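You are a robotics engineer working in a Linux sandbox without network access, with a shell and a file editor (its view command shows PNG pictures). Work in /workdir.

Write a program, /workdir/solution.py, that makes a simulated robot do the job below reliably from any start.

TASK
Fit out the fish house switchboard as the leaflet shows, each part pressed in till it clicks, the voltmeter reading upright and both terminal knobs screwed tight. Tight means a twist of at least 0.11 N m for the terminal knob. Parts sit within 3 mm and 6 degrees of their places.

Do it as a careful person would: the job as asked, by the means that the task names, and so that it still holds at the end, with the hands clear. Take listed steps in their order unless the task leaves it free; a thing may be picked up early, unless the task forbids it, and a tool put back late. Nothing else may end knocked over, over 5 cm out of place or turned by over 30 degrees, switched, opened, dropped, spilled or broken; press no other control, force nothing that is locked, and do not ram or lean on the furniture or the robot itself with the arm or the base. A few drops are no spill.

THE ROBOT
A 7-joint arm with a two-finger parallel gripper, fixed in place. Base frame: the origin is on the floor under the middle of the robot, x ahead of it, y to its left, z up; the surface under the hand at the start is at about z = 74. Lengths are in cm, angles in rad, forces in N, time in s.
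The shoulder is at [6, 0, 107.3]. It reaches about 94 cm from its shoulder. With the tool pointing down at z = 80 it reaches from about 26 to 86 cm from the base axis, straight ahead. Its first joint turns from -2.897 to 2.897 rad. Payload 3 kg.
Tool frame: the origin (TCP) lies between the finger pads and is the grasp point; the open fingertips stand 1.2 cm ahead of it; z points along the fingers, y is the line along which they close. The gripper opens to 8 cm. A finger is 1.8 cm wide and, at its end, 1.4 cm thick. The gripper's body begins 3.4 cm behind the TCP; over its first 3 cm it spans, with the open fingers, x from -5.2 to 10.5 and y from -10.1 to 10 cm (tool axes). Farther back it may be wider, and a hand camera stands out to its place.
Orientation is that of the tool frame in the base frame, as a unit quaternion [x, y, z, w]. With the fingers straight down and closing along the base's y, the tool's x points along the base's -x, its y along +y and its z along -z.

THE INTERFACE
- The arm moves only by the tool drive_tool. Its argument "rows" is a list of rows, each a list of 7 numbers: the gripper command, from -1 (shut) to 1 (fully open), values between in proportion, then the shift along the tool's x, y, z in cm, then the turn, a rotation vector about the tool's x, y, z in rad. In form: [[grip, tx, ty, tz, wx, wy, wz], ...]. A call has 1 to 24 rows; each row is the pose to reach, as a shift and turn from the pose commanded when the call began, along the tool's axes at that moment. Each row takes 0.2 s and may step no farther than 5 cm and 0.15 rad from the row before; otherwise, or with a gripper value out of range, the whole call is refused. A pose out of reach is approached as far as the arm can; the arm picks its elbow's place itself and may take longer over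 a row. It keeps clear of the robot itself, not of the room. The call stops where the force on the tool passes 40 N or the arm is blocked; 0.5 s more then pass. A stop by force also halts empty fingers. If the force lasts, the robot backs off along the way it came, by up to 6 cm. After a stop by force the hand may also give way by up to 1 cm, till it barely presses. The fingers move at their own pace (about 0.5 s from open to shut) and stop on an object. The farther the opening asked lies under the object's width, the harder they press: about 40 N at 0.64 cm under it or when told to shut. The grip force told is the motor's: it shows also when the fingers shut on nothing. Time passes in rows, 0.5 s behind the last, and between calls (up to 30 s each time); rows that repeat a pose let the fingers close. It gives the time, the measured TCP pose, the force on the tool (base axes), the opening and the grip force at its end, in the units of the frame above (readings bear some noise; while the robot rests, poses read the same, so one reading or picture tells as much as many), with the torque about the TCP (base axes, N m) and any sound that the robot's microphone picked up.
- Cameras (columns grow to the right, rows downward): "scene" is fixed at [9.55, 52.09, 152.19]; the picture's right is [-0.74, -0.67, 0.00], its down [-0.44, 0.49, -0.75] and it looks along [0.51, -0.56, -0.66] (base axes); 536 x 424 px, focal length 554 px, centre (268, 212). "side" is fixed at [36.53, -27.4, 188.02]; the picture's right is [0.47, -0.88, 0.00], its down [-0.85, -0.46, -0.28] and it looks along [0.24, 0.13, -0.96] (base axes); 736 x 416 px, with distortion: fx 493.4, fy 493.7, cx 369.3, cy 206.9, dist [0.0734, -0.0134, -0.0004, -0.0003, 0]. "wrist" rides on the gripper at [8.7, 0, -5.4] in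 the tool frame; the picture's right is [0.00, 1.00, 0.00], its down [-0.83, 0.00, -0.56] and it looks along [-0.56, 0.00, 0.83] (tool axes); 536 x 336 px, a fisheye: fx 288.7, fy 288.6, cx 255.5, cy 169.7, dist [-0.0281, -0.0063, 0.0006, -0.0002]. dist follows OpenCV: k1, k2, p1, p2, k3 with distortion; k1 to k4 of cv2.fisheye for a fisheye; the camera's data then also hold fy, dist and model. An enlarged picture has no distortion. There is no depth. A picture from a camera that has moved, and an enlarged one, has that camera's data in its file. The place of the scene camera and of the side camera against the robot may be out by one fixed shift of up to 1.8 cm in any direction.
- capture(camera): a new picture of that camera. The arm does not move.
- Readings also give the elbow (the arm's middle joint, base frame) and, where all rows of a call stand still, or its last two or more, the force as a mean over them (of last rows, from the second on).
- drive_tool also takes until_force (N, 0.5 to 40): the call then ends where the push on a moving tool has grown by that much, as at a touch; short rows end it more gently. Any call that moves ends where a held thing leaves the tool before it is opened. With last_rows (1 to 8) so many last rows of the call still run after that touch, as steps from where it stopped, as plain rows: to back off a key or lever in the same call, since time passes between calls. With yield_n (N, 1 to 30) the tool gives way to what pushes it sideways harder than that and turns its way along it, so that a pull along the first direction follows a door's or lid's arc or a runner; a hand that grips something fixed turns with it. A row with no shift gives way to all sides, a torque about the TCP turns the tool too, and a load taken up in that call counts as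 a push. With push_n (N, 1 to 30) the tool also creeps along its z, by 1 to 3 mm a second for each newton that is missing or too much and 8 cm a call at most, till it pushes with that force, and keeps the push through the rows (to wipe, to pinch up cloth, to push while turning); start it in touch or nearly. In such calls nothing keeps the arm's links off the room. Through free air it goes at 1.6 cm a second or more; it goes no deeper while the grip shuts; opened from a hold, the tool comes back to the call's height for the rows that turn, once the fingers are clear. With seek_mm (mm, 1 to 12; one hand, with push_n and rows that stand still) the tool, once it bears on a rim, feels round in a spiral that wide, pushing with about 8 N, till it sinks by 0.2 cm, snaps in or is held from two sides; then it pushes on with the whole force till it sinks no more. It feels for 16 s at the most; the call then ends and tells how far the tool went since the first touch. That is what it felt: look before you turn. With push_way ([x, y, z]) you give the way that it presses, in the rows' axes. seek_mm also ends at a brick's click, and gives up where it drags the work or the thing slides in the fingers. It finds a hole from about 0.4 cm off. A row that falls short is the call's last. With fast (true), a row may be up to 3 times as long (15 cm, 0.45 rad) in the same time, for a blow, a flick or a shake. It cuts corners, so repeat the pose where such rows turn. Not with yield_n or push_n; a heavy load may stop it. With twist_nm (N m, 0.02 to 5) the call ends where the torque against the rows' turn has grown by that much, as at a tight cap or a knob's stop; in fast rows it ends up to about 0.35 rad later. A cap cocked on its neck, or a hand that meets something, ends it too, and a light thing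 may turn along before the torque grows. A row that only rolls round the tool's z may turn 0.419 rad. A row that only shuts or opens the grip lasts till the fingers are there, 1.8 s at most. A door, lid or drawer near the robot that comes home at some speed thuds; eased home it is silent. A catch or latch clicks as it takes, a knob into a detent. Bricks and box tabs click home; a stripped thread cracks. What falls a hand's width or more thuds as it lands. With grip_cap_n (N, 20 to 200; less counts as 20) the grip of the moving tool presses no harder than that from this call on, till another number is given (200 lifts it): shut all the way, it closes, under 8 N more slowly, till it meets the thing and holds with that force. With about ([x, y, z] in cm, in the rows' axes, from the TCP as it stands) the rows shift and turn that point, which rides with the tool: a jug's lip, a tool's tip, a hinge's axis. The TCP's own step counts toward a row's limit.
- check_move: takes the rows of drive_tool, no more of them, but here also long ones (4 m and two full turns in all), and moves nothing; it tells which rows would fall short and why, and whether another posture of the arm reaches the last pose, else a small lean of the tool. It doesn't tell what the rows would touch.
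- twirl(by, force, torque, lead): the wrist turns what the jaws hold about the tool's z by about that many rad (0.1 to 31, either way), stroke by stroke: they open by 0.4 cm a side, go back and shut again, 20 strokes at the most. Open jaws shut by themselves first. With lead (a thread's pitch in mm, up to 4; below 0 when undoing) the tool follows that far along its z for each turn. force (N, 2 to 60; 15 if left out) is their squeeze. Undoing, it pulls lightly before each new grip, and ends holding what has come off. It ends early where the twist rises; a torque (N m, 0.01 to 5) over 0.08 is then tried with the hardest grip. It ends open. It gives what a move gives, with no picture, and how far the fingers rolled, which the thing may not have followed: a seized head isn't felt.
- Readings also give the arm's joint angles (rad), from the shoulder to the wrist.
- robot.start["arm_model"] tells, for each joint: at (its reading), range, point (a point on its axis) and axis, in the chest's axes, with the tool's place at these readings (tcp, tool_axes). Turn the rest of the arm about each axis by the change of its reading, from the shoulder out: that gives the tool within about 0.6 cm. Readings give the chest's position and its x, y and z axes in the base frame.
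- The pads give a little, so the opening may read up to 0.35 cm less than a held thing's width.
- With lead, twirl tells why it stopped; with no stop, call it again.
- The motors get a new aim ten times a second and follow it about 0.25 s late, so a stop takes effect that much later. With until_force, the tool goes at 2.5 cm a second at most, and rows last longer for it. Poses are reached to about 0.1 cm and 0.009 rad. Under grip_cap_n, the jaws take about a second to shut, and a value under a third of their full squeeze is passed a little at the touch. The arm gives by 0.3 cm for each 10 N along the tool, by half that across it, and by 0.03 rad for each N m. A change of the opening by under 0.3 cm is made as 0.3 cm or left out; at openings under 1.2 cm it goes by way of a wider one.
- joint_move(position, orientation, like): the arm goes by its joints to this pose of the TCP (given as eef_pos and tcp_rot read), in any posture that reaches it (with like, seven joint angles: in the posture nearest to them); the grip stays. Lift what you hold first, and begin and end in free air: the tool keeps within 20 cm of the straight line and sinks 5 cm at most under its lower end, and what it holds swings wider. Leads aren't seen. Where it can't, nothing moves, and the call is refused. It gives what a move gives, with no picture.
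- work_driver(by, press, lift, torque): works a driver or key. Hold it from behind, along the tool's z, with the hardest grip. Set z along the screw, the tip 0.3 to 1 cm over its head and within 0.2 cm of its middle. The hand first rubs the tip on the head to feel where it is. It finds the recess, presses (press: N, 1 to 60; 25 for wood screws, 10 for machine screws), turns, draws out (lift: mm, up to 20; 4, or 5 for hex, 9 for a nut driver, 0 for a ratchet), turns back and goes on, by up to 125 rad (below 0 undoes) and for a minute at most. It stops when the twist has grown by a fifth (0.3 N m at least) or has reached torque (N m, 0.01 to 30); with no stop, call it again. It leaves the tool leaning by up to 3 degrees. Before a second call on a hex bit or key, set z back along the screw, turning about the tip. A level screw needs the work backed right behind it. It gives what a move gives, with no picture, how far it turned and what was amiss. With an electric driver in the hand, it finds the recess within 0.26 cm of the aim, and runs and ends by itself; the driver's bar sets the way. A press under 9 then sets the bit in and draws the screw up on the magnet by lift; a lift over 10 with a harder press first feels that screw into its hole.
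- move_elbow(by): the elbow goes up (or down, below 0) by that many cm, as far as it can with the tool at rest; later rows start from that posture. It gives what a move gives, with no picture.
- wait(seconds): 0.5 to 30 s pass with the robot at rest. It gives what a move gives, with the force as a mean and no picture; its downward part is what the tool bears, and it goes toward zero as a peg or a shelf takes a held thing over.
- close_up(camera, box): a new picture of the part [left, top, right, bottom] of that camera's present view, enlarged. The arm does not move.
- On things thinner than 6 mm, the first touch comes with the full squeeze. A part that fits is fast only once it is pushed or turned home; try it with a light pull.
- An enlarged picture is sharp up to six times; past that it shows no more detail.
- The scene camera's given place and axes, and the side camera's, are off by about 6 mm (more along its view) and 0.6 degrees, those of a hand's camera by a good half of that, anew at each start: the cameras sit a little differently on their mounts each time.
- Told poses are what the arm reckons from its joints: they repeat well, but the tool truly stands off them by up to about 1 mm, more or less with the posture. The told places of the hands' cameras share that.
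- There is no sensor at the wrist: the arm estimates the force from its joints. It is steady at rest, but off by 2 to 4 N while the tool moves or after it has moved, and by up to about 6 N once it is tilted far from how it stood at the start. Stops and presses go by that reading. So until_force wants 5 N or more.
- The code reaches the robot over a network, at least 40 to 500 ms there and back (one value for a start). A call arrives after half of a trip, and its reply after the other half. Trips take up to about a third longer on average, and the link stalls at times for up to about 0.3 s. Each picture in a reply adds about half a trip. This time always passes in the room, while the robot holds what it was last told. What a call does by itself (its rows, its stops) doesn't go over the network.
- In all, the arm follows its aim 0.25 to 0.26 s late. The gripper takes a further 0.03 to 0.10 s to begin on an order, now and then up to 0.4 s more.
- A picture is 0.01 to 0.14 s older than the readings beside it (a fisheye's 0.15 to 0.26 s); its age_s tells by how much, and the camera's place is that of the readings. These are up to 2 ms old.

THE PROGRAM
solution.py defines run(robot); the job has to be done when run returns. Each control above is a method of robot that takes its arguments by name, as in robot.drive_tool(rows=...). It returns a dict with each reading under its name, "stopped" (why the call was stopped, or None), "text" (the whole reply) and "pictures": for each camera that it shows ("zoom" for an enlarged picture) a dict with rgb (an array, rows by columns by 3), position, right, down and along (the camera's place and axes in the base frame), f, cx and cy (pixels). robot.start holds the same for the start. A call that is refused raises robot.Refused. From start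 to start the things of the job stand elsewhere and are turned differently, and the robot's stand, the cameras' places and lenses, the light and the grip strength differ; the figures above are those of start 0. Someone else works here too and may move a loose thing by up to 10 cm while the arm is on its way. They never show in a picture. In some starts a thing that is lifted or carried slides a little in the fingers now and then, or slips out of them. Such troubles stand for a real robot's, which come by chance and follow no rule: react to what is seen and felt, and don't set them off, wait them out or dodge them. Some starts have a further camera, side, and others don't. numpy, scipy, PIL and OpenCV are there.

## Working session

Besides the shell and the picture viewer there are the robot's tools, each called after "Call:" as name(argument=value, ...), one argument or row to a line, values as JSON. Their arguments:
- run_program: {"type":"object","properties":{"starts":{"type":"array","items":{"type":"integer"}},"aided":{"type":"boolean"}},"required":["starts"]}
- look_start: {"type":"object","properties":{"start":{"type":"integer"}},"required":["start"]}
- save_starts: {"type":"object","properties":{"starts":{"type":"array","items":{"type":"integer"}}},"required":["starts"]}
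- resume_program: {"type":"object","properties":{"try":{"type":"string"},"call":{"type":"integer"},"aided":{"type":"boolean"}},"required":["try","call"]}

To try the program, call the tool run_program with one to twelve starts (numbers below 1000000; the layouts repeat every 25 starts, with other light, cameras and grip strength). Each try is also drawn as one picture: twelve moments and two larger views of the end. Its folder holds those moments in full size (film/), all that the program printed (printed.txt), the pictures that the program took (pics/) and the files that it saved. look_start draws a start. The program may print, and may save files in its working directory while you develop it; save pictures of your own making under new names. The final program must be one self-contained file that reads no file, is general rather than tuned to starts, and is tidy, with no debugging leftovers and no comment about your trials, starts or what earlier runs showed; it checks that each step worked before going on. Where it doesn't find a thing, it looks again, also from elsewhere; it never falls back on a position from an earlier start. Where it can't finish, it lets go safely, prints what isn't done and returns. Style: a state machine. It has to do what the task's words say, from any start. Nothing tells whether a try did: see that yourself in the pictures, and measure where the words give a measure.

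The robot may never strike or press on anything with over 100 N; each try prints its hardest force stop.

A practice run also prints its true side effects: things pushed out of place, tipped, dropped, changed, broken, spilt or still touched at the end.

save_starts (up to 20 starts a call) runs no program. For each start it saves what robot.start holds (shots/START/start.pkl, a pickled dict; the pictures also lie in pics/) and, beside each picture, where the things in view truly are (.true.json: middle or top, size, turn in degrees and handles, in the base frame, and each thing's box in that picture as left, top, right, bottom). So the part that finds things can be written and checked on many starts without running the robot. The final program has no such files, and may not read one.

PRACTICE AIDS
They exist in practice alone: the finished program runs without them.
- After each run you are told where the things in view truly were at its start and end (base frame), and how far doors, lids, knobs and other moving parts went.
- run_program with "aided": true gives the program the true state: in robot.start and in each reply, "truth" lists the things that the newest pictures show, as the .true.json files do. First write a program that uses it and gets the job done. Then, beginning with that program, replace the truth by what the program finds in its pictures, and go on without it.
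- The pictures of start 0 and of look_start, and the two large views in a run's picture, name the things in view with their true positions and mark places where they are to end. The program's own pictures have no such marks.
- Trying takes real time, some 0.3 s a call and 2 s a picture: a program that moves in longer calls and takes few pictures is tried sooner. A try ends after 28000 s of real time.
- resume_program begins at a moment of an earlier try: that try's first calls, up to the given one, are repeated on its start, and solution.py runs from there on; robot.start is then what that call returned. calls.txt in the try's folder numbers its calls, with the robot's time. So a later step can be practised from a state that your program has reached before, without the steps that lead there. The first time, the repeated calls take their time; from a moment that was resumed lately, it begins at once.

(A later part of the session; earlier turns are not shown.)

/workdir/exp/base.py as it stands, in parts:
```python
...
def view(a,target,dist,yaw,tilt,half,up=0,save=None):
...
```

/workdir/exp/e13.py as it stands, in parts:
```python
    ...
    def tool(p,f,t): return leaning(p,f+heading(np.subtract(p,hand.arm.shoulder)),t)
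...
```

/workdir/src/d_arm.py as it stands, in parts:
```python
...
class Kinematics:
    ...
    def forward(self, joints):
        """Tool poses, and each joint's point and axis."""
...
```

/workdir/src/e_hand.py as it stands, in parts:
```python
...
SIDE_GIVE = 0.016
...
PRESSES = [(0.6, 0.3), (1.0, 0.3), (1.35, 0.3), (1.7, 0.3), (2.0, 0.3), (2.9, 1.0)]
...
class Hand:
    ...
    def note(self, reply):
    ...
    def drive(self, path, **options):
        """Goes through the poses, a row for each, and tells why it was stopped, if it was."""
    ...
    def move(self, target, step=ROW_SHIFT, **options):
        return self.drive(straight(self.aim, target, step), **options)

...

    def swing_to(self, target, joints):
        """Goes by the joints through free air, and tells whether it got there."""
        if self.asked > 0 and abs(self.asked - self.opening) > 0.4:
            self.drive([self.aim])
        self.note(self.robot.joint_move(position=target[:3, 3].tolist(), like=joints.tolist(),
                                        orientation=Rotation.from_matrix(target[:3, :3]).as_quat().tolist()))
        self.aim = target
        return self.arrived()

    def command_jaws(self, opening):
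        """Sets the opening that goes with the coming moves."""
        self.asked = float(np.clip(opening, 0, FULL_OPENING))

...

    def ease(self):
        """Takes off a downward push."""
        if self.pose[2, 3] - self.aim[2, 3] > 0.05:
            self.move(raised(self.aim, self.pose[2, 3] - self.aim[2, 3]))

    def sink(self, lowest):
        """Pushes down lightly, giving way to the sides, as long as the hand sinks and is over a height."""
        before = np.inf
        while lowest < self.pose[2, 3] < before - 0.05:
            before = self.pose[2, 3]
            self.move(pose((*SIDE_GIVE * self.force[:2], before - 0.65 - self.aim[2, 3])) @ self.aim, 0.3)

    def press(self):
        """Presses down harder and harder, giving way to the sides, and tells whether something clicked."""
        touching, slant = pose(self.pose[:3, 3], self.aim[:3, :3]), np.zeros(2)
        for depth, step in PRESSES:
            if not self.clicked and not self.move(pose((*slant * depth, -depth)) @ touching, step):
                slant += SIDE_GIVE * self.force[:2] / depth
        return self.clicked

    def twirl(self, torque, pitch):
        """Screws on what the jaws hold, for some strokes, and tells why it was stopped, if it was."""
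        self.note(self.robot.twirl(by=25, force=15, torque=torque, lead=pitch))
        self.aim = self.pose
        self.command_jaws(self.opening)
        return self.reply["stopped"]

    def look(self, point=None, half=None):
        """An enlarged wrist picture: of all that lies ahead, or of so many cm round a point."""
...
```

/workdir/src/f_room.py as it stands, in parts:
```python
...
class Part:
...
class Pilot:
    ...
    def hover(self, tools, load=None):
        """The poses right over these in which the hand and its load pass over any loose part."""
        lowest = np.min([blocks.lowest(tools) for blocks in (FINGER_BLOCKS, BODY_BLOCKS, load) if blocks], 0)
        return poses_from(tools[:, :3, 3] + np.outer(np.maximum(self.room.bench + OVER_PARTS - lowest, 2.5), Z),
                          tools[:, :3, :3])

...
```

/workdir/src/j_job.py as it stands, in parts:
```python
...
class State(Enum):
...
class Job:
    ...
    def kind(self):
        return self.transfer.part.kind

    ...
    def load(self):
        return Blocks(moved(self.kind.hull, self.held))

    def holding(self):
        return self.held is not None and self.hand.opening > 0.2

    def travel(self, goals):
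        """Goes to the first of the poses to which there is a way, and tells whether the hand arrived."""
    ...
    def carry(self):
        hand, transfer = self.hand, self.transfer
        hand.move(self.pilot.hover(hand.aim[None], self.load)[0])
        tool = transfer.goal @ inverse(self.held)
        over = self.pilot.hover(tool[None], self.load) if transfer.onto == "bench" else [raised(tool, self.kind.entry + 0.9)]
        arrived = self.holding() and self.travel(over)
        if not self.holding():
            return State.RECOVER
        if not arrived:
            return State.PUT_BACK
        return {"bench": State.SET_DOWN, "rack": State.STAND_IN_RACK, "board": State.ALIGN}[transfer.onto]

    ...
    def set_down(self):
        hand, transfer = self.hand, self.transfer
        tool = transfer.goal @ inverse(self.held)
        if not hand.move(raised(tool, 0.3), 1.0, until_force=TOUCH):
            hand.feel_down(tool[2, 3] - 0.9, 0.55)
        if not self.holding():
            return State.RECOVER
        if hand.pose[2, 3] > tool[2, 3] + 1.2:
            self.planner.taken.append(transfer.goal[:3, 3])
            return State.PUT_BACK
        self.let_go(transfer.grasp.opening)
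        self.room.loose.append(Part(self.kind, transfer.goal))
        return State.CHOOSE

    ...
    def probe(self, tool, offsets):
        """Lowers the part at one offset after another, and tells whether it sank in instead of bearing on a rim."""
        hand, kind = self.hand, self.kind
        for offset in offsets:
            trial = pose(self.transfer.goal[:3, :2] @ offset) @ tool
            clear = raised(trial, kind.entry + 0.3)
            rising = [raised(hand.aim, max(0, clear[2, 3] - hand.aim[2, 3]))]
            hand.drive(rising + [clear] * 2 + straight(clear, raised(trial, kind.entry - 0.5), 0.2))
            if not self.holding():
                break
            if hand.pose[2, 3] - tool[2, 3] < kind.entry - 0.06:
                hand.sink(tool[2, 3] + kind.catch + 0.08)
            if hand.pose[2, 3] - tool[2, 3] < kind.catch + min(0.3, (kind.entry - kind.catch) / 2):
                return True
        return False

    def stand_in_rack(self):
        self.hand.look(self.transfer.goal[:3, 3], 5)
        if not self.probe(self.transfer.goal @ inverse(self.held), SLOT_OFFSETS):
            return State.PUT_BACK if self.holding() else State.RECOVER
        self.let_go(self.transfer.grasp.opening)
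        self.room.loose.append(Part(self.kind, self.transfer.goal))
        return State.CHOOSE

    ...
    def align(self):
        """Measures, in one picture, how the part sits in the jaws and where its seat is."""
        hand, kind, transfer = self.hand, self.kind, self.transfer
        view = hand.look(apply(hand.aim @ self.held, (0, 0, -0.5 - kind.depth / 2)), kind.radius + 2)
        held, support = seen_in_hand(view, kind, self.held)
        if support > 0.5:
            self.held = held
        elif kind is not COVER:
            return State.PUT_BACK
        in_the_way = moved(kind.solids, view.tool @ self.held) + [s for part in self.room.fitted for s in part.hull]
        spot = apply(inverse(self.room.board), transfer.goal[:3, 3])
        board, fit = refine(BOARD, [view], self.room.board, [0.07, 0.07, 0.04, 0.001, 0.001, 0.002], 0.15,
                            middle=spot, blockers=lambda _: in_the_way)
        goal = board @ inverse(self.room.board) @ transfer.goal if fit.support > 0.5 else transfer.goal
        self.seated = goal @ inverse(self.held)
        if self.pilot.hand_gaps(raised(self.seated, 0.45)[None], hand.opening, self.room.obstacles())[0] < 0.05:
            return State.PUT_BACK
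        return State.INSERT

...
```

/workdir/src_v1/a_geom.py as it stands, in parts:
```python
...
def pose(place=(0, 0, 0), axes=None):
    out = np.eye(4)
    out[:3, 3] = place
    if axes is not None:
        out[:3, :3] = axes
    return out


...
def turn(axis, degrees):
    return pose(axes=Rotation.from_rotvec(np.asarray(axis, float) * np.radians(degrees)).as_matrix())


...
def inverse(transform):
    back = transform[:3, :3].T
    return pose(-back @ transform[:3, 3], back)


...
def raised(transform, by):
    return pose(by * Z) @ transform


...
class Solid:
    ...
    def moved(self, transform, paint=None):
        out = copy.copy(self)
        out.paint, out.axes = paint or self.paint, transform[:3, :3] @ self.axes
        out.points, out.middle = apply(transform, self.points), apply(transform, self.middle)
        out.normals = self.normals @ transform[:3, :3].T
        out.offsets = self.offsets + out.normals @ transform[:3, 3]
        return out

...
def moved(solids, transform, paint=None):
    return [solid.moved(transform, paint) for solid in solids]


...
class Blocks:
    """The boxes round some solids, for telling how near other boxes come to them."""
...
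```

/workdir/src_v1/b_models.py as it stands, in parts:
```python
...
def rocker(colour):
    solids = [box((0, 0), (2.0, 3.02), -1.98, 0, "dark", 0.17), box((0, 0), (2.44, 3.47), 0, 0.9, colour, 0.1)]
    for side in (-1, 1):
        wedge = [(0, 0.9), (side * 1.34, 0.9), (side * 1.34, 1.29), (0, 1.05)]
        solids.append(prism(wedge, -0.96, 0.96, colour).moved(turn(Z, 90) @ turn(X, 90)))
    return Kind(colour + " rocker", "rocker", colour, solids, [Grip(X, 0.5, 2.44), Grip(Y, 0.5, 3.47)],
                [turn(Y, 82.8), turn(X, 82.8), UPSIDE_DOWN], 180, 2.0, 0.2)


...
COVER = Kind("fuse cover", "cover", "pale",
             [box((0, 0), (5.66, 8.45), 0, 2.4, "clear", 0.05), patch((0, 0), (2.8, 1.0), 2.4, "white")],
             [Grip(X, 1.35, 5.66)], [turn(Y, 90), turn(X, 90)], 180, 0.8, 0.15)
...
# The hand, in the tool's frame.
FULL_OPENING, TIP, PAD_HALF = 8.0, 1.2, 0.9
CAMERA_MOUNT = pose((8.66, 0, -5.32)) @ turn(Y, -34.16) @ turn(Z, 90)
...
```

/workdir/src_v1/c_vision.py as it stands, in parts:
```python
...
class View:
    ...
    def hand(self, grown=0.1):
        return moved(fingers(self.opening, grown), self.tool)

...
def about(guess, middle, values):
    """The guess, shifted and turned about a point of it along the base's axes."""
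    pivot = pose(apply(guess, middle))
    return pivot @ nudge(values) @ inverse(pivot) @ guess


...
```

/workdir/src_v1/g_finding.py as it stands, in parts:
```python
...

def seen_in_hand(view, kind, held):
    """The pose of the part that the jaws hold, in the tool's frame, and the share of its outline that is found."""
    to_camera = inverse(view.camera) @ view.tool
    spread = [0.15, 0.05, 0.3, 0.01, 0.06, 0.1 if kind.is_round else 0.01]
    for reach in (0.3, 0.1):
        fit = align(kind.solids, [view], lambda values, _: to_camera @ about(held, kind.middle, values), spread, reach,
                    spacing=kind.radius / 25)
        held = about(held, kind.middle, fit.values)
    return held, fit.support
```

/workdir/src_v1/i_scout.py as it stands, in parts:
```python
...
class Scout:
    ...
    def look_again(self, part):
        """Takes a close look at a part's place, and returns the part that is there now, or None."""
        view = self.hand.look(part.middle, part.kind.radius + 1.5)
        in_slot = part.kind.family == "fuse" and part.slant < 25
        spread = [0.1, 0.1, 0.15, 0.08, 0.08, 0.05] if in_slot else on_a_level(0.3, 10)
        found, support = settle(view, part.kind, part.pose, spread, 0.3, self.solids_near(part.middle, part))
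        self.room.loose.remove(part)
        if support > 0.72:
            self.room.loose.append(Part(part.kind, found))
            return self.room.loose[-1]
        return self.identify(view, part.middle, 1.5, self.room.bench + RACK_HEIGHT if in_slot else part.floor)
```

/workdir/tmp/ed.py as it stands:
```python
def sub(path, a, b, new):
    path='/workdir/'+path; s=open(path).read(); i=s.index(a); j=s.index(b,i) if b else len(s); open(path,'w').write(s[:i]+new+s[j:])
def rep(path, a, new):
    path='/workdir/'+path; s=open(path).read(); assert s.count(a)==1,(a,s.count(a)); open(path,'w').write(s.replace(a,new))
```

```bash
cd /workdir/tmp; cat > t.py <<'EOF'
from ed import sub, rep
rep('src/b_models.py',"UPSIDE_DOWN], 180, 2.0, 0.2)","UPSIDE_DOWN], 180, 2.0, 0.7)")
sub('src/e_hand.py','    def swing_to(','    def command_jaws(','''    def swing_to(self, target, joints, splits=2):
        """Goes by the joints through free air, in parts if the whole is refused, and tells whether it got there."""
        if self.asked > 0 and abs(self.asked - self.opening) > 0.4:
            self.drive([self.aim])
        try:
            self.note(self.robot.joint_move(position=target[:3, 3].tolist(), like=joints.tolist(),
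                                            orientation=Rotation.from_matrix(target[:3, :3]).as_quat().tolist()))
        except self.robot.Refused:
            halfway = (self.joints + joints) / 2
            return (splits > 0 and self.swing_to(self.arm.forward(halfway[None])[0][0], halfway, splits - 1)
                    and self.swing_to(target, joints, splits - 1))
        self.aim = target
        return self.arrived()

''')
sub('src/e_hand.py','    def ease(','    def sink(','''    def ease(self):
        """Takes off a push."""
        if np.linalg.norm((self.pose - self.aim)[:3, 3]) > 0.08:
            self.move(pose(self.pose[:3, 3], self.aim[:3, :3]))

''')
sub('src/e_hand.py','    def press(','    def twirl(','''    def press(self):
        """Presses down harder and harder, giving way to the sides, and tells whether something clicked."""
        touching, slant = pose(self.pose[:3, 3], self.aim[:3, :3]), np.zeros(2)
        for depth, step in PRESSES:
            for _ in range(3):
                if self.clicked:
                    return True
                height = touching[2, 3]
                if not self.move(pose((*slant * depth, -depth)) @ touching, step):
                    slant += SIDE_GIVE * self.force[:2] / depth
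                touching[2, 3] = min(height, self.pose[2, 3])
                if touching[2, 3] > height - 0.2:
                    break
        return self.clicked

''')
sub('src/g_finding.py','def seen_in_hand(',None,'''def seen_in_hand(view, kind, expected):
    """The pose of the part that the jaws hold, in the tool's frame, and the share of its outline that is found.

    Where it doesn't show as expected, it is also looked for as if it had slid down between the pads.
    """
    to_camera, down = inverse(view.camera) @ view.tool, -view.tool[2, :3] * (1, 0, 1)
    spread = [0.15, 0.05, 0.3, 0.01, 0.06, 0.1 if kind.is_round else 0.01]
    best, best_support = expected, 0.0
    for slide in np.arange(0, LONGEST_SLIDE, 0.35):
        held = pose(slide * down) @ expected
        for reach in (0.3, 0.1):
            fit = align(kind.solids, [view], lambda values, _: to_camera @ about(held, kind.middle, values), spread,
                        reach, spacing=kind.radius / 25)
            held = about(held, kind.middle, fit.values)
        if fit.support > best_support + 0.08:
            best, best_support = held, fit.support
        if best_support > 0.8:
            break
    return best, best_support


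''')
rep('src/b_models.py',"FULL_OPENING, TIP, PAD_HALF = 8.0, 1.2, 0.9","FULL_OPENING, TIP, PAD_HALF, LONGEST_SLIDE = 8.0, 1.2, 0.9, 2.0")
rep('src/j_job.py',"return Blocks(moved(self.kind.hull, self.held))","return Blocks(moved(self.kind.hull, self.held), LONGEST_SLIDE / 3)")
rep('src/j_job.py',"""        over = self.pilot.hover(tool[None], self.load) if transfer.onto == "bench" else [raised(tool, self.kind.entry + 0.9)]
        arrived = self.holding() and self.travel(over)
""","""        over = (self.pilot.hover(tool[None], self.load)[0] if transfer.onto == "bench"
                else raised(tool, self.kind.entry + LONGEST_SLIDE))
        arrived = self.holding() and self.travel([over])
""")
rep('src/j_job.py',"if hand.pose[2, 3] > tool[2, 3] + 1.2:","if hand.pose[2, 3] > tool[2, 3] + LONGEST_SLIDE:")
rep('src/j_job.py',"""            if hand.pose[2, 3] - tool[2, 3] < kind.catch + min(0.3, (kind.entry - kind.catch) / 2):""","""            if hand.pose[2, 3] - tool[2, 3] < kind.entry - min(0.7, (kind.entry - kind.catch) / 2):""")
rep('src/j_job.py',"""        if support > 0.5:
            self.held = held
        elif kind is not COVER:
            return State.PUT_BACK
""","""        if support > 0.5:
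            self.held = held
        elif kind is not COVER:
            return State.PUT_BACK
        if np.linalg.norm((self.held - transfer.held)[:3, 3]) > 0.5:
            return State.PUT_BACK
""")
rep('src/i_scout.py',"""        if support > 0.72:
            self.room.loose.append(Part(part.kind, found))
""","""        if support > 0.72:
            alike = [found @ turn(Z, yaw) for yaw in range(0, 360, part.kind.repeat or 360)]
            self.room.loose.append(Part(part.kind, max(alike, key=lambda other: other[:3, 0] @ part.pose[:3, 0])))
""")
rep('src/j_job.py',"""        self.hand.look(self.transfer.goal[:3, 3], 5)
""","""        self.hand.look(self.transfer.goal[:3, 3], 7)
""")
EOF
python t.py; cd ..; sh tmp/dev.sh
```

```text
(no output)
```

Call:
run_program(
  starts=[1,4,5,6,7,9,11,13],
)

```text
start 1: the program ran to its end; ended at 1352 s after 804 calls; force stops 1, the hardest at 40 N; side effects: pp relay1 is still touched; picture: runs/025_start1/film.png
truly, at the start (base frame, cm): flat fuse middle [60.1, -34.9, 74.2], turned 24.0 degrees; flat fuse middle [67.1, -10.4, 74.2], turned -131.0 degrees; flat fuse middle [47.9, -9.9, 74.2], turned -61.0 degrees; flat fuse middle [76.5, -1.5, 74.2], turned 57.0 degrees; flat fuse middle [48.1, 6.5, 74.2], turned -35.0 degrees; flat fuse middle [74.1, -13.4, 74.2], turned -121.0 degrees; fuse cover middle [46.0, -1.8, 75.2], turned 21.0 degrees; cube relay middle [35.5, 27.1, 75.4], turned -123.0 degrees; cube relay middle [48.6, 11.5, 75.4], turned 24.0 degrees; rocker switch middle [73.1, 48.0, 75.2], turned -75.0 degrees; rocker switch middle [73.0, 30.0, 75.2], turned 4.0 degrees; rocker switch middle [48.5, 17.0, 75.2], turned 9.0 degrees; voltmeter middle [80.3, 39.7, 75.8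], turned 154.0 degrees; usb charger middle [42.8, 35.1, 75.8], turned 167.0 degrees; power outlet middle [52.5, 32.1, 75.8], turned -92.0 degrees; dome lamp middle [76.7, 10.1, 75.7], turned 99.0 degrees
truly, at the end (base frame, cm): flat fuse middle [63.6, 0.0, 79.9], turned -90.0 degrees; flat fuse middle [61.0, 0.0, 79.9], turned -90.0 degrees; flat fuse middle [58.4, 0.0, 79.9], turned -90.0 degrees; flat fuse middle [58.4, -2.5, 79.9], turned -90.0 degrees; fuse cover middle [61.0, -1.3, 80.0], turned -90.0 degrees; cube relay middle [64.0, 19.6, 80.4], turned -90.0 degrees; cube relay middle [42.2, 12.3, 84.3], turned -157.0 degrees; rocker switch middle [73.1, 48.0, 75.2], turned -75.0 degrees; rocker switch middle [73.0, 30.0, 75.2], turned 4.0 degrees; rocker switch middle [47.0, 20.2, 75.2], turned 38.0 degrees; voltmeter middle [69.8, 19.5, 77.7], turned -90.0 degrees; usb charger middle [69.8, 13.8, 77.7], turned 90.0 degrees; power outlet middle [69.8, 8.1, 77.7], turned -129.0 degrees; dome lamp middle [64.0, 8.1, 78.2], turned 123.0 degrees; terminal knob middle [70.2, 1.2, 79.9], turned -140.0 degrees; terminal knob middle [70.2, -3.8, 79.9], turned -19.0 degrees
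Traceback (most recent call last):
  File "solution.py", line 923, in swing_to
    self.note(self.robot.joint_move(position=target[:3, 3].tolist(), like=joints.tolist(),
              ~~~~~~~~~~~~~~~~~~~~~^^^^^^^^^^^^^^^^^^^^^^^^^^^^^^^^^^^^^^^^^^^^^^^^^^^^^^^
  File "solution.py", line 2018, in call
    try: r=getattr(s.r,n)(**k)
           ~~~~~~~~~~~~~~^^^^^
Refused: it found no way there; nothing moved

During handling of the above exception, another exception occurred:

Traceback (most recent call last):
  File "solution.py", line 2088, in run
    else: Job(spy).run()
          ~~~~~~~~~~~~^^
  File "solution.py", line 1703, in run
    state = getattr(self, state.name.lower())()
  File "solution.py", line 2071, in new
    out=old(j)
  File "solution.py", line 1861, in carry
    arrived = self.holding() and self.travel([over])
                                 ~~~~~~~~~~~^^^^^^^^
  File "solution.py", line 1729, in travel
    and all(hand.swing_to(*stop) for stop in stops[1:])
        ~~~^^^^^^^^^^^^^^^^^^^^^^^^^^^^^^^^^^^^^^^^^^^^
  File "solution.py", line 1729, in <genexpr>
    and all(hand.swing_to(*stop) for stop in stops[1:])
            ~~~~~~~~~~~~~^^^^^^^
  File "solution.py", line 2028, in new
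    out=old(*a,**k); after(out,*a,**k); return out
  File "solution.py", line 927, in swing_to
    return (splits > 0 and self.swing_to(self.arm.forward(halfway[None])[0][0], halfway, splits - 1)
                           ~~~~~~~~~~~~~^^^^^^^^^^^^^^^^^^^^^^^^^^^^^^^^^^^^^^^^^^^^^^^^^^^^^^^^^^^^
  File "solution.py", line 2028, in new
    out=old(*a,**k); after(out,*a,**k); return out
                     ~~~~~^^^^^^^^^^^^
TypeError: _swing() takes 4 positional arguments but 5 were given

be ra bo [1] be ra bo [2] be be ra bo [3] be ra bo [4] be be be be be ra bo [5] be ra bo [6] be bo [7] bo [8] be bo [9] be bo [10] bo [11] bo [12] be be bo [13] be be bo [14] be
calls 803 pics 93 t 1351.8 cpu 64 real 1331

start 4: the program ran to its end; ended at 733 s after 434 calls; force stops 1, the hardest at 40 N; side effects: none; picture: runs/025_start4/film.png
truly, at the start (base frame, cm): flat fuse middle [29.6, -31.2, 74.2], turned -52.0 degrees; flat fuse middle [45.5, -25.8, 74.2], turned 58.0 degrees; flat fuse middle [22.3, -40.5, 74.2], turned -61.0 degrees; flat fuse middle [46.6, -21.5, 74.2], turned 146.0 degrees; flat fuse middle [42.3, -34.4, 74.2], turned 67.0 degrees; flat fuse middle [36.8, -22.7, 74.2], turned -28.0 degrees; fuse cover middle [27.0, -55.5, 75.2], turned 149.0 degrees; cube relay middle [50.4, -16.9, 75.4], turned -81.0 degrees; cube relay middle [83.0, -23.7, 75.4], turned -135.0 degrees; rocker switch middle [78.5, -2.5, 75.2], turned -144.0 degrees; rocker switch middle [79.9, -16.4, 75.2], turned 41.0 degrees; rocker switch middle [75.4, 13.2, 75.2], turned 170.0 degrees; voltmeter middle [64.0, -2.6, 75.8], turned -135.0 degrees; usb charger middle [88.7, -2.4, 75.8], turned -177.0 degrees; power outlet middle [54.4, -6.3,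 75.8], turned -156.0 degrees; dome lamp middle [74.5, -10.8, 75.7], turned -103.0 degrees
truly, at the end (base frame, cm): flat fuse middle [55.5, -34.4, 79.9], turned -135.0 degrees; flat fuse middle [53.8, -36.2, 79.9], turned -135.0 degrees; flat fuse middle [22.3, -40.5, 74.2], turned -61.0 degrees; flat fuse middle [52.0, -34.3, 79.9], turned -135.0 degrees; flat fuse middle [47.3, -29.1, 74.9], turned 45.0 degrees; flat fuse middle [53.7, -32.6, 79.9], turned -135.0 degrees; fuse cover middle [27.0, -55.5, 75.2], turned 149.0 degrees; cube relay middle [50.4, -16.9, 75.4], turned -81.0 degrees; cube relay middle [83.0, -23.7, 75.4], turned -135.0 degrees; rocker switch middle [78.5, -2.5, 75.2], turned -144.0 degrees; rocker switch middle [79.9, -16.4, 75.2], turned 41.0 degrees; rocker switch middle [75.4, 13.2, 75.2], turned 170.0 degrees; voltmeter middle [64.0, -2.6, 75.8], turned -135.0 degrees; usb charger middle [88.7, -2.4, 75.8], turned -177.0 degrees; power outlet middle [54.4, -6.3, 75.8], turned -156.0 degrees; dome lamp middle [74.5, -10.8, 75.7], turned -103.0 degrees
Not fitted: yellow fuse
Not fitted: blue fuse
Not fitted: fuse cover
Not fitted: red knob
Not fitted: black knob
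Not fitted: voltmeter
Not fitted: USB charger
Not fitted: power outlet
Not fitted: lamp
Not fitted: relay
Not fitted: relay
Not fitted: green rocker
Not fitted: blue rocker
Not fitted: red rocker
be ra bo [1] be ra bo [2] ra bo [3] be be ra bo [4] APPROACH>SURVEY@292 be CARRY>RECOVER@310 RECOVER>SURVEY@310 CHOOSE>SURVEY@315 CHOOSE>SURVEY@354 CHOOSE>SURVEY@390 CHOOSE>FINISH@433
calls 434 pics 134 t 732.7 cpu 121 real 791

start 5: the program ran to its end; ended at 778 s after 660 calls; force stops 2, the hardest at 40 N; side effects: none; picture: runs/025_start5/film.png
truly, at the start (base frame, cm): flat fuse middle [42.8, 8.5, 74.2], turned -144.0 degrees; flat fuse middle [56.6, -22.3, 74.2], turned 134.0 degrees; flat fuse middle [43.9, 17.4, 74.2], turned -9.0 degrees; flat fuse middle [41.0, -8.6, 74.2], turned 129.0 degrees; flat fuse middle [88.6, -14.6, 74.2], turned 159.0 degrees; flat fuse middle [65.8, -25.5, 74.2], turned -11.0 degrees; fuse cover middle [76.2, -1.5, 75.2], turned 114.0 degrees; cube relay middle [71.4, 49.3, 75.4], turned 89.0 degrees; cube relay middle [38.8, 37.8, 75.4], turned 8.0 degrees; rocker switch middle [47.4, 36.0, 75.2], turned -74.0 degrees; rocker switch middle [46.2, 48.9, 75.2], turned 17.0 degrees; rocker switch middle [48.0, 58.1, 75.2], turned 165.0 degrees; voltmeter middle [48.7, 26.1, 75.8], turned -6.0 degrees; usb charger middle [61.7, 40.8, 75.8], turned -128.0 degrees; power outlet middle [73.3, 57.6, 75.8], turned 51.0 degrees; dome lamp middle [73.2, 43.1, 75.7], turned 127.0 degrees
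truly, at the end (base frame, cm): flat fuse middle [63.6, 10.0, 79.9], turned -90.0 degrees; flat fuse middle [53.2, -13.3, 76.1], turned -90.0 degrees; flat fuse middle [61.0, 10.0, 79.9], turned -90.0 degrees; flat fuse middle [61.0, 7.5, 79.9], turned -90.0 degrees; flat fuse middle [63.6, 7.5, 79.9], turned -90.0 degrees; flat fuse middle [60.9, -17.3, 74.2], turned -12.0 degrees; fuse cover middle [76.2, -1.5, 75.2], turned 114.0 degrees; cube relay middle [71.4, 49.3, 75.4], turned 89.0 degrees; cube relay middle [38.8, 37.8, 75.4], turned 8.0 degrees; rocker switch middle [47.4, 36.0, 75.2], turned -74.0 degrees; rocker switch middle [46.2, 48.9, 75.2], turned 17.0 degrees; rocker switch middle [48.0, 58.1, 75.2], turned 165.0 degrees; voltmeter middle [48.7, 26.1, 75.8], turned -6.0 degrees; usb charger middle [61.7, 40.8, 75.8], turned -128.0 degrees; power outlet middle [73.3, 57.6, 75.8], turned 51.0 degrees; dome lamp middle [73.2, 43.1, 75.7], turned 127.0 degrees
Not fitted: yellow fuse
Not fitted: blue fuse
Not fitted: fuse cover
Not fitted: red knob
Not fitted: black knob
Not fitted: voltmeter
Not fitted: USB charger
Not fitted: power outlet
Not fitted: lamp
Not fitted: relay
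Not fitted: relay
Not fitted: green rocker
Not fitted: blue rocker
Not fitted: red rocker
ra bo [1] be ra GRASP>SURVEY@136 be ra bo [2] ra bo [3] be ra bo [4] CHOOSE>SURVEY@494 CHOOSE>FINISH@659
calls 660 pics 227 t 777.5 cpu 127 real 878

start 6: the program ran to its end; ended at 643 s after 381 calls; force stops 0; side effects: none; picture: runs/025_start6/film.png
truly, at the start (base frame, cm): flat fuse middle [40.5, -0.6, 74.2], turned 164.0 degrees; flat fuse middle [50.4, 8.3, 74.2], turned -146.0 degrees; flat fuse middle [61.2, -32.0, 74.2], turned 96.0 degrees; flat fuse middle [76.9, -0.5, 74.2], turned 111.0 degrees; flat fuse middle [82.6, -23.8, 74.2], turned 150.0 degrees; flat fuse middle [41.7, 15.5, 74.2], turned -43.0 degrees; fuse cover middle [75.2, -12.1, 75.2], turned -143.0 degrees; cube relay middle [79.1, 7.0, 75.4], turned -157.0 degrees; cube relay middle [79.1, 16.2, 75.4], turned 179.0 degrees; rocker switch middle [48.4, 16.7, 75.2], turned -166.0 degrees; rocker switch middle [69.0, 45.3, 75.2], turned -163.0 degrees; rocker switch middle [49.1, 23.1, 75.2], turned -146.0 degrees; voltmeter middle [78.0, 46.9, 75.8], turned 42.0 degrees; usb charger middle [71.2, 29.1, 75.8], turned -83.0 degrees; power outlet middle [79.0, 23.9, 75.8], turned 105.0 degrees; dome lamp middle [54.4, 31.2, 75.7], turned 84.0 degrees
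truly, at the end (base frame, cm): flat fuse middle [52.9, -11.1, 74.9], turned -134.0 degrees; flat fuse middle [63.6, -2.5, 79.9], turned -90.0 degrees; flat fuse middle [61.0, 0.0, 79.9], turned -90.0 degrees; flat fuse middle [63.6, 0.0, 79.9], turned -90.0 degrees; flat fuse middle [82.6, -23.8, 74.2], turned 150.0 degrees; flat fuse middle [41.7, 15.5, 74.2], turned -43.0 degrees; fuse cover middle [75.2, -12.1, 75.2], turned -143.0 degrees; cube relay middle [79.1, 7.0, 75.4], turned -157.0 degrees; cube relay middle [79.1, 16.2, 75.4], turned 179.0 degrees; rocker switch middle [48.4, 16.7, 75.2], turned -166.0 degrees; rocker switch middle [69.0, 45.3, 75.2], turned -163.0 degrees; rocker switch middle [49.1, 23.1, 75.2], turned -146.0 degrees; voltmeter middle [78.0, 46.9, 75.8], turned 42.0 degrees; usb charger middle [71.2, 29.1, 75.8], turned -83.0 degrees; power outlet middle [79.0, 23.9, 75.8], turned 105.0 degrees; dome lamp middle [54.4, 31.2, 75.7], turned 84.0 degrees
Not fitted: red fuse
Not fitted: yellow fuse
Not fitted: blue fuse
Not fitted: fuse cover
Not fitted: red knob
Not fitted: black knob
Not fitted: voltmeter
Not fitted: USB charger
Not fitted: power outlet
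Not fitted: lamp
Not fitted: relay
Not fitted: relay
Not fitted: green rocker
Not fitted: blue rocker
Not fitted: red rocker
ra bo CARRY>RECOVER@85 RECOVER>SURVEY@85 be ra bo [1] be ra bo [2] be ra bo [3] CHOOSE>SURVEY@266 CHOOSE>SURVEY@312 CHOOSE>SURVEY@346 CHOOSE>FINISH@380
calls 381 pics 122 t 643.1 cpu 113 real 724

start 7: the program ran to its end; ended at 1300 s after 671 calls; force stops 0; side effects: pp relay0 is still touched; picture: runs/025_start7/film.png
truly, at the start (base frame, cm): flat fuse middle [75.9, -27.6, 74.2], turned 24.0 degrees; flat fuse middle [69.1, -25.5, 74.2], turned -154.0 degrees; flat fuse middle [43.0, -13.9, 74.2], turned 52.0 degrees; flat fuse middle [72.4, -44.9, 74.2], turned 47.0 degrees; flat fuse middle [75.6, -33.3, 74.2], turned 129.0 degrees; flat fuse middle [64.2, -25.1, 74.2], turned 130.0 degrees; fuse cover middle [44.2, -23.6, 75.2], turned 58.0 degrees; cube relay middle [51.4, -14.3, 75.4], turned -40.0 degrees; cube relay middle [72.2, 44.7, 75.4], turned 98.0 degrees; rocker switch middle [52.6, 24.8, 75.2], turned -126.0 degrees; rocker switch middle [44.9, 3.6, 75.2], turned -77.0 degrees; rocker switch middle [52.1, -4.3, 75.2], turned 140.0 degrees; voltmeter middle [59.0, 26.9, 75.8], turned -169.0 degrees; usb charger middle [43.1, 10.5, 75.8], turned -50.0 degrees; power outlet middle [73.9, 34.3, 75.8], turned -78.0 degrees; dome lamp middle [36.5, 29.0, 75.7], turned -123.0 degrees
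truly, at the end (base frame, cm): flat fuse middle [63.6, -10.1, 79.9], turned 90.0 degrees; flat fuse middle [58.4, -10.0, 79.9], turned 90.0 degrees; flat fuse middle [58.4, -12.5, 79.9], turned 90.0 degrees; flat fuse middle [61.0, -12.6, 79.9], turned 90.0 degrees; flat fuse middle [63.6, -12.5, 79.9], turned 90.0 degrees; flat fuse middle [61.0, -10.1, 79.9], turned 90.0 degrees; fuse cover middle [61.0, -11.3, 80.0], turned 90.0 degrees; cube relay middle [42.7, -17.2, 84.3], turned 139.0 degrees; cube relay middle [64.0, 9.5, 80.4], turned -90.0 degrees; rocker switch middle [52.6, 24.8, 75.2], turned -126.0 degrees; rocker switch middle [44.9, 3.6, 75.2], turned -77.0 degrees; rocker switch middle [52.1, -4.3, 75.2], turned 140.0 degrees; voltmeter middle [69.8, 9.5, 77.7], turned -90.0 degrees; usb charger middle [69.8, 3.8, 77.7], turned -90.0 degrees; power outlet middle [69.8, -1.9, 77.7], turned -123.0 degrees; dome lamp middle [64.0, -1.9, 78.2], turned -145.0 degrees
Traceback (most recent call last):
  File "solution.py", line 923, in swing_to
    self.note(self.robot.joint_move(position=target[:3, 3].tolist(), like=joints.tolist(),
              ~~~~~~~~~~~~~~~~~~~~~^^^^^^^^^^^^^^^^^^^^^^^^^^^^^^^^^^^^^^^^^^^^^^^^^^^^^^^
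  File "solution.py", line 2018, in call
    try: r=getattr(s.r,n)(**k)
           ~~~~~~~~~~~~~~^^^^^
Refused: it found no way there; nothing moved

During handling of the above exception, another exception occurred:

Traceback (most recent call last):
  File "solution.py", line 2088, in run
    else: Job(spy).run()
          ~~~~~~~~~~~~^^
  File "solution.py", line 1703, in run
    state = getattr(self, state.name.lower())()
  File "solution.py", line 2071, in new
    out=old(j)
  File "solution.py", line 1861, in carry
    arrived = self.holding() and self.travel([over])
                                 ~~~~~~~~~~~^^^^^^^^
  File "solution.py", line 1729, in travel
    and all(hand.swing_to(*stop) for stop in stops[1:])
        ~~~^^^^^^^^^^^^^^^^^^^^^^^^^^^^^^^^^^^^^^^^^^^^
  File "solution.py", line 1729, in <genexpr>
    and all(hand.swing_to(*stop) for stop in stops[1:])
            ~~~~~~~~~~~~~^^^^^^^
  File "solution.py", line 2028, in new
    out=old(*a,**k); after(out,*a,**k); return out
  File "solution.py", line 927, in swing_to
    return (splits > 0 and self.swing_to(self.arm.forward(halfway[None])[0][0], halfway, splits - 1)
                           ~~~~~~~~~~~~~^^^^^^^^^^^^^^^^^^^^^^^^^^^^^^^^^^^^^^^^^^^^^^^^^^^^^^^^^^^^
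  File "solution.py", line 2028, in new
    out=old(*a,**k); after(out,*a,**k); return out
                     ~~~~~^^^^^^^^^^^^
TypeError: _swing() takes 4 positional arguments but 5 were given

be ra bo [1] be ra bo [2] be ra bo [3] be ra bo [4] be ra bo [5] be ra bo [6] be bo [7] bo [8] bo [9] bo [10] be bo [11] bo [12] be bo [13] be bo [14] be
calls 670 pics 86 t 1299.9 cpu 56 real 1311

start 9: the program ran to its end; ended at 117 s after 92 calls; force stops 0; side effects: pp fuse3 is still touched; picture: runs/025_start9/film.png
truly, at the start (base frame, cm): flat fuse middle [62.8, -53.7, 74.2], turned 152.0 degrees; flat fuse middle [68.8, -43.7, 74.2], turned 54.0 degrees; flat fuse middle [52.7, -27.9, 74.2], turned -154.0 degrees; flat fuse middle [42.1, -41.1, 74.2], turned -105.0 degrees; flat fuse middle [39.9, -17.1, 74.2], turned -85.0 degrees; flat fuse middle [80.9, -10.4, 74.2], turned 145.0 degrees; fuse cover middle [76.8, -37.6, 75.2], turned -36.0 degrees; cube relay middle [56.0, 10.2, 75.4], turned -104.0 degrees; cube relay middle [80.5, 23.7, 75.4], turned -77.0 degrees; rocker switch middle [53.3, 23.6, 75.2], turned 140.0 degrees; rocker switch middle [40.0, -6.1, 75.2], turned -115.0 degrees; rocker switch middle [44.0, -11.9, 75.2], turned 117.0 degrees; voltmeter middle [50.4, 14.1, 75.8], turned 75.0 degrees; usb charger middle [68.8, 8.3, 75.8], turned 109.0 degrees; power outlet middle [49.7, -2.3, 75.8], turned 63.0 degrees; dome lamp middle [63.6, 18.6, 75.7], turned -145.0 degrees
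truly, at the end (base frame, cm): flat fuse middle [62.8, -53.7, 74.2], turned 152.0 degrees; flat fuse middle [68.8, -43.7, 74.2], turned 54.0 degrees; flat fuse middle [52.7, -27.9, 74.2], turned -154.0 degrees; flat fuse middle [50.4, -38.0, 85.2], turned 6.0 degrees; flat fuse middle [39.9, -17.1, 74.2], turned -85.0 degrees; flat fuse middle [80.9, -10.4, 74.2], turned 145.0 degrees; fuse cover middle [76.8, -37.6, 75.2], turned -36.0 degrees; cube relay middle [56.0, 10.2, 75.4], turned -104.0 degrees; cube relay middle [80.5, 23.7, 75.4], turned -77.0 degrees; rocker switch middle [40.0, -6.1, 75.2], turned -115.0 degrees; rocker switch middle [44.0, -11.9, 75.2], turned 117.0 degrees; voltmeter middle [50.4, 14.1, 75.8], turned 75.0 degrees; usb charger middle [68.8, 8.3, 75.8], turned 109.0 degrees; power outlet middle [49.7, -2.3, 75.8], turned 63.0 degrees; terminal knob middle [77.5, -26.1, 74.9], turned -161.0 degrees; terminal knob middle [61.7, -42.0, 74.9], turned -12.0 degrees
Traceback (most recent call last):
  File "solution.py", line 923, in swing_to
    self.note(self.robot.joint_move(position=target[:3, 3].tolist(), like=joints.tolist(),
              ~~~~~~~~~~~~~~~~~~~~~^^^^^^^^^^^^^^^^^^^^^^^^^^^^^^^^^^^^^^^^^^^^^^^^^^^^^^^
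  File "solution.py", line 2018, in call
    try: r=getattr(s.r,n)(**k)
           ~~~~~~~~~~~~~~^^^^^
Refused: it found no way there; nothing moved

During handling of the above exception, another exception occurred:

Traceback (most recent call last):
  File "solution.py", line 2088, in run
    else: Job(spy).run()
          ~~~~~~~~~~~~^^
  File "solution.py", line 1703, in run
    state = getattr(self, state.name.lower())()
  File "solution.py", line 2071, in new
    out=old(j)
  File "solution.py", line 1861, in carry
    arrived = self.holding() and self.travel([over])
                                 ~~~~~~~~~~~^^^^^^^^
  File "solution.py", line 1729, in travel
    and all(hand.swing_to(*stop) for stop in stops[1:])
        ~~~^^^^^^^^^^^^^^^^^^^^^^^^^^^^^^^^^^^^^^^^^^^^
  File "solution.py", line 1729, in <genexpr>
    and all(hand.swing_to(*stop) for stop in stops[1:])
            ~~~~~~~~~~~~~^^^^^^^
  File "solution.py", line 2028, in new
    out=old(*a,**k); after(out,*a,**k); return out
  File "solution.py", line 927, in swing_to
    return (splits > 0 and self.swing_to(self.arm.forward(halfway[None])[0][0], halfway, splits - 1)
                           ~~~~~~~~~~~~~^^^^^^^^^^^^^^^^^^^^^^^^^^^^^^^^^^^^^^^^^^^^^^^^^^^^^^^^^^^^
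  File "solution.py", line 2028, in new
    out=old(*a,**k); after(out,*a,**k); return out
                     ~~~~~^^^^^^^^^^^^
TypeError: _swing() takes 4 positional arguments but 5 were given

APPROACH>SURVEY@57 be
calls 91 pics 36 t 116.8 cpu 35 real 180

start 11: the program ran to its end; ended at 212 s after 151 calls; force stops 0; side effects: pp fuse1 is still touched; picture: runs/025_start11/film.png
truly, at the start (base frame, cm): flat fuse middle [77.4, -35.1, 74.2], turned 28.0 degrees; flat fuse middle [50.4, 4.8, 74.2], turned 2.0 degrees; flat fuse middle [48.9, 12.2, 74.2], turned -8.0 degrees; flat fuse middle [78.3, -1.6, 74.2], turned -136.0 degrees; flat fuse middle [49.4, -8.9, 74.2], turned 79.0 degrees; flat fuse middle [68.8, -20.9, 74.2], turned -15.0 degrees; fuse cover middle [66.5, -31.6, 75.2], turned 71.0 degrees; cube relay middle [55.9, 40.9, 75.4], turned -45.0 degrees; cube relay middle [60.0, 23.5, 75.4], turned -79.0 degrees; rocker switch middle [71.9, 41.4, 75.2], turned 165.0 degrees; rocker switch middle [66.0, 23.0, 75.2], turned 82.0 degrees; rocker switch middle [41.5, 14.8, 75.2], turned 76.0 degrees; voltmeter middle [87.3, 31.9, 75.8], turned -79.0 degrees; usb charger middle [77.9, 15.8, 75.8], turned -56.0 degrees; power outlet middle [77.2, 8.9, 75.8], turned -126.0 degrees; dome lamp middle [80.3, 30.2, 75.7], turned -22.0 degrees
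truly, at the end (base frame, cm): flat fuse middle [63.6, -10.1, 79.9], turned 90.0 degrees; flat fuse middle [51.7, -20.6, 85.0], turned 30.0 degrees; flat fuse middle [48.9, 12.2, 74.2], turned -8.0 degrees; flat fuse middle [78.3, -1.6, 74.2], turned -136.0 degrees; flat fuse middle [49.4, -8.9, 74.2], turned 79.0 degrees; flat fuse middle [68.8, -20.9, 74.2], turned -15.0 degrees; fuse cover middle [66.5, -31.6, 75.2], turned 71.0 degrees; cube relay middle [55.9, 40.9, 75.4], turned -45.0 degrees; rocker switch middle [71.9, 41.4, 75.2], turned 165.0 degrees; rocker switch middle [66.0, 23.0, 75.2], turned 82.0 degrees; rocker switch middle [41.5, 14.8, 75.2], turned 76.0 degrees; voltmeter middle [87.3, 31.9, 75.8], turned -79.0 degrees; usb charger middle [77.9, 15.8, 75.8], turned -56.0 degrees; power outlet middle [77.2, 8.9, 75.8], turned -126.0 degrees; dome lamp middle [80.3, 30.2, 75.7], turned -22.0 degrees; terminal knob middle [77.0, -8.7, 74.9], turned 34.0 degrees
Traceback (most recent call last):
  File "solution.py", line 923, in swing_to
    self.note(self.robot.joint_move(position=target[:3, 3].tolist(), like=joints.tolist(),
              ~~~~~~~~~~~~~~~~~~~~~^^^^^^^^^^^^^^^^^^^^^^^^^^^^^^^^^^^^^^^^^^^^^^^^^^^^^^^
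  File "solution.py", line 2018, in call
    try: r=getattr(s.r,n)(**k)
           ~~~~~~~~~~~~~~^^^^^
Refused: it found no way there; nothing moved

During handling of the above exception, another exception occurred:

Traceback (most recent call last):
  File "solution.py", line 2088, in run
    else: Job(spy).run()
          ~~~~~~~~~~~~^^
  File "solution.py", line 1703, in run
    state = getattr(self, state.name.lower())()
  File "solution.py", line 2071, in new
    out=old(j)
  File "solution.py", line 1861, in carry
    arrived = self.holding() and self.travel([over])
                                 ~~~~~~~~~~~^^^^^^^^
  File "solution.py", line 1729, in travel
    and all(hand.swing_to(*stop) for stop in stops[1:])
        ~~~^^^^^^^^^^^^^^^^^^^^^^^^^^^^^^^^^^^^^^^^^^^^
  File "solution.py", line 1729, in <genexpr>
    and all(hand.swing_to(*stop) for stop in stops[1:])
            ~~~~~~~~~~~~~^^^^^^^
  File "solution.py", line 2028, in new
    out=old(*a,**k); after(out,*a,**k); return out
  File "solution.py", line 927, in swing_to
    return (splits > 0 and self.swing_to(self.arm.forward(halfway[None])[0][0], halfway, splits - 1)
                           ~~~~~~~~~~~~~^^^^^^^^^^^^^^^^^^^^^^^^^^^^^^^^^^^^^^^^^^^^^^^^^^^^^^^^^^^^
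  File "solution.py", line 2028, in new
    out=old(*a,**k); after(out,*a,**k); return out
                     ~~~~~^^^^^^^^^^^^
TypeError: _swing() takes 4 positional arguments but 5 were given

be ra bo [1] be
calls 150 pics 47 t 211.7 cpu 49 real 280

start 13: the program ran to its end; ended at 796 s after 535 calls; force stops 0; side effects: none; picture: runs/025_start13/film.png
truly, at the start (base frame, cm): flat fuse middle [69.3, -12.6, 74.2], turned 155.0 degrees; flat fuse middle [51.1, -2.4, 74.2], turned 66.0 degrees; flat fuse middle [56.2, 8.0, 74.2], turned 60.0 degrees; flat fuse middle [75.6, -21.3, 74.2], turned -88.0 degrees; flat fuse middle [52.8, -19.1, 74.2], turned -20.0 degrees; flat fuse middle [51.9, -10.5, 74.2], turned -52.0 degrees; fuse cover middle [80.9, -9.4, 75.2], turned -126.0 degrees; cube relay middle [53.1, 58.1, 75.4], turned -55.0 degrees; cube relay middle [49.2, 43.5, 75.4], turned 22.0 degrees; rocker switch middle [50.0, 5.9, 75.2], turned 1.0 degrees; rocker switch middle [44.0, 14.6, 75.2], turned -125.0 degrees; rocker switch middle [54.3, 20.7, 75.2], turned 129.0 degrees; voltmeter middle [69.5, 35.7, 75.8], turned -102.0 degrees; usb charger middle [47.1, 50.8, 75.8], turned 124.0 degrees; power outlet middle [76.0, 43.5, 75.8], turned 27.0 degrees; dome lamp middle [51.5, 36.0, 75.7], turned -20.0 degrees
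truly, at the end (base frame, cm): flat fuse middle [66.0, 2.4, 79.9], turned -90.0 degrees; flat fuse middle [63.4, 5.0, 79.9], turned -90.0 degrees; flat fuse middle [63.4, 2.4, 79.9], turned -90.0 degrees; flat fuse middle [68.6, 4.9, 79.9], turned -90.0 degrees; flat fuse middle [68.6, 2.4, 79.9], turned -90.0 degrees; flat fuse middle [66.0, 4.9, 79.9], turned -90.0 degrees; fuse cover middle [66.0, 3.7, 80.0], turned -90.0 degrees; cube relay middle [53.1, 58.1, 75.4], turned -55.0 degrees; cube relay middle [49.2, 43.5, 75.4], turned 22.0 degrees; rocker switch middle [50.0, 5.9, 75.2], turned 1.0 degrees; rocker switch middle [44.0, 14.6, 75.2], turned -125.0 degrees; rocker switch middle [54.3, 20.7, 75.2], turned 129.0 degrees; voltmeter middle [69.5, 35.7, 75.8], turned -102.0 degrees; usb charger middle [47.1, 50.8, 75.8], turned 124.0 degrees; power outlet middle [76.0, 43.5, 75.8], turned 27.0 degrees; dome lamp middle [51.5, 36.0, 75.7], turned -20.0 degrees
Not fitted: red knob
Not fitted: black knob
Not fitted: voltmeter
Not fitted: USB charger
Not fitted: power outlet
Not fitted: lamp
Not fitted: relay
Not fitted: relay
Not fitted: green rocker
Not fitted: blue rocker
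Not fitted: red rocker
be ra bo [1] ra bo [2] ra bo [3] be ra bo [4] be ra bo [5] be be ra bo [6] bo [7] CHOOSE>SURVEY@416 CHOOSE>SURVEY@452 CHOOSE>SURVEY@486 CHOOSE>FINISH@534
calls 535 pics 139 t 796.3 cpu 146 real 899
```

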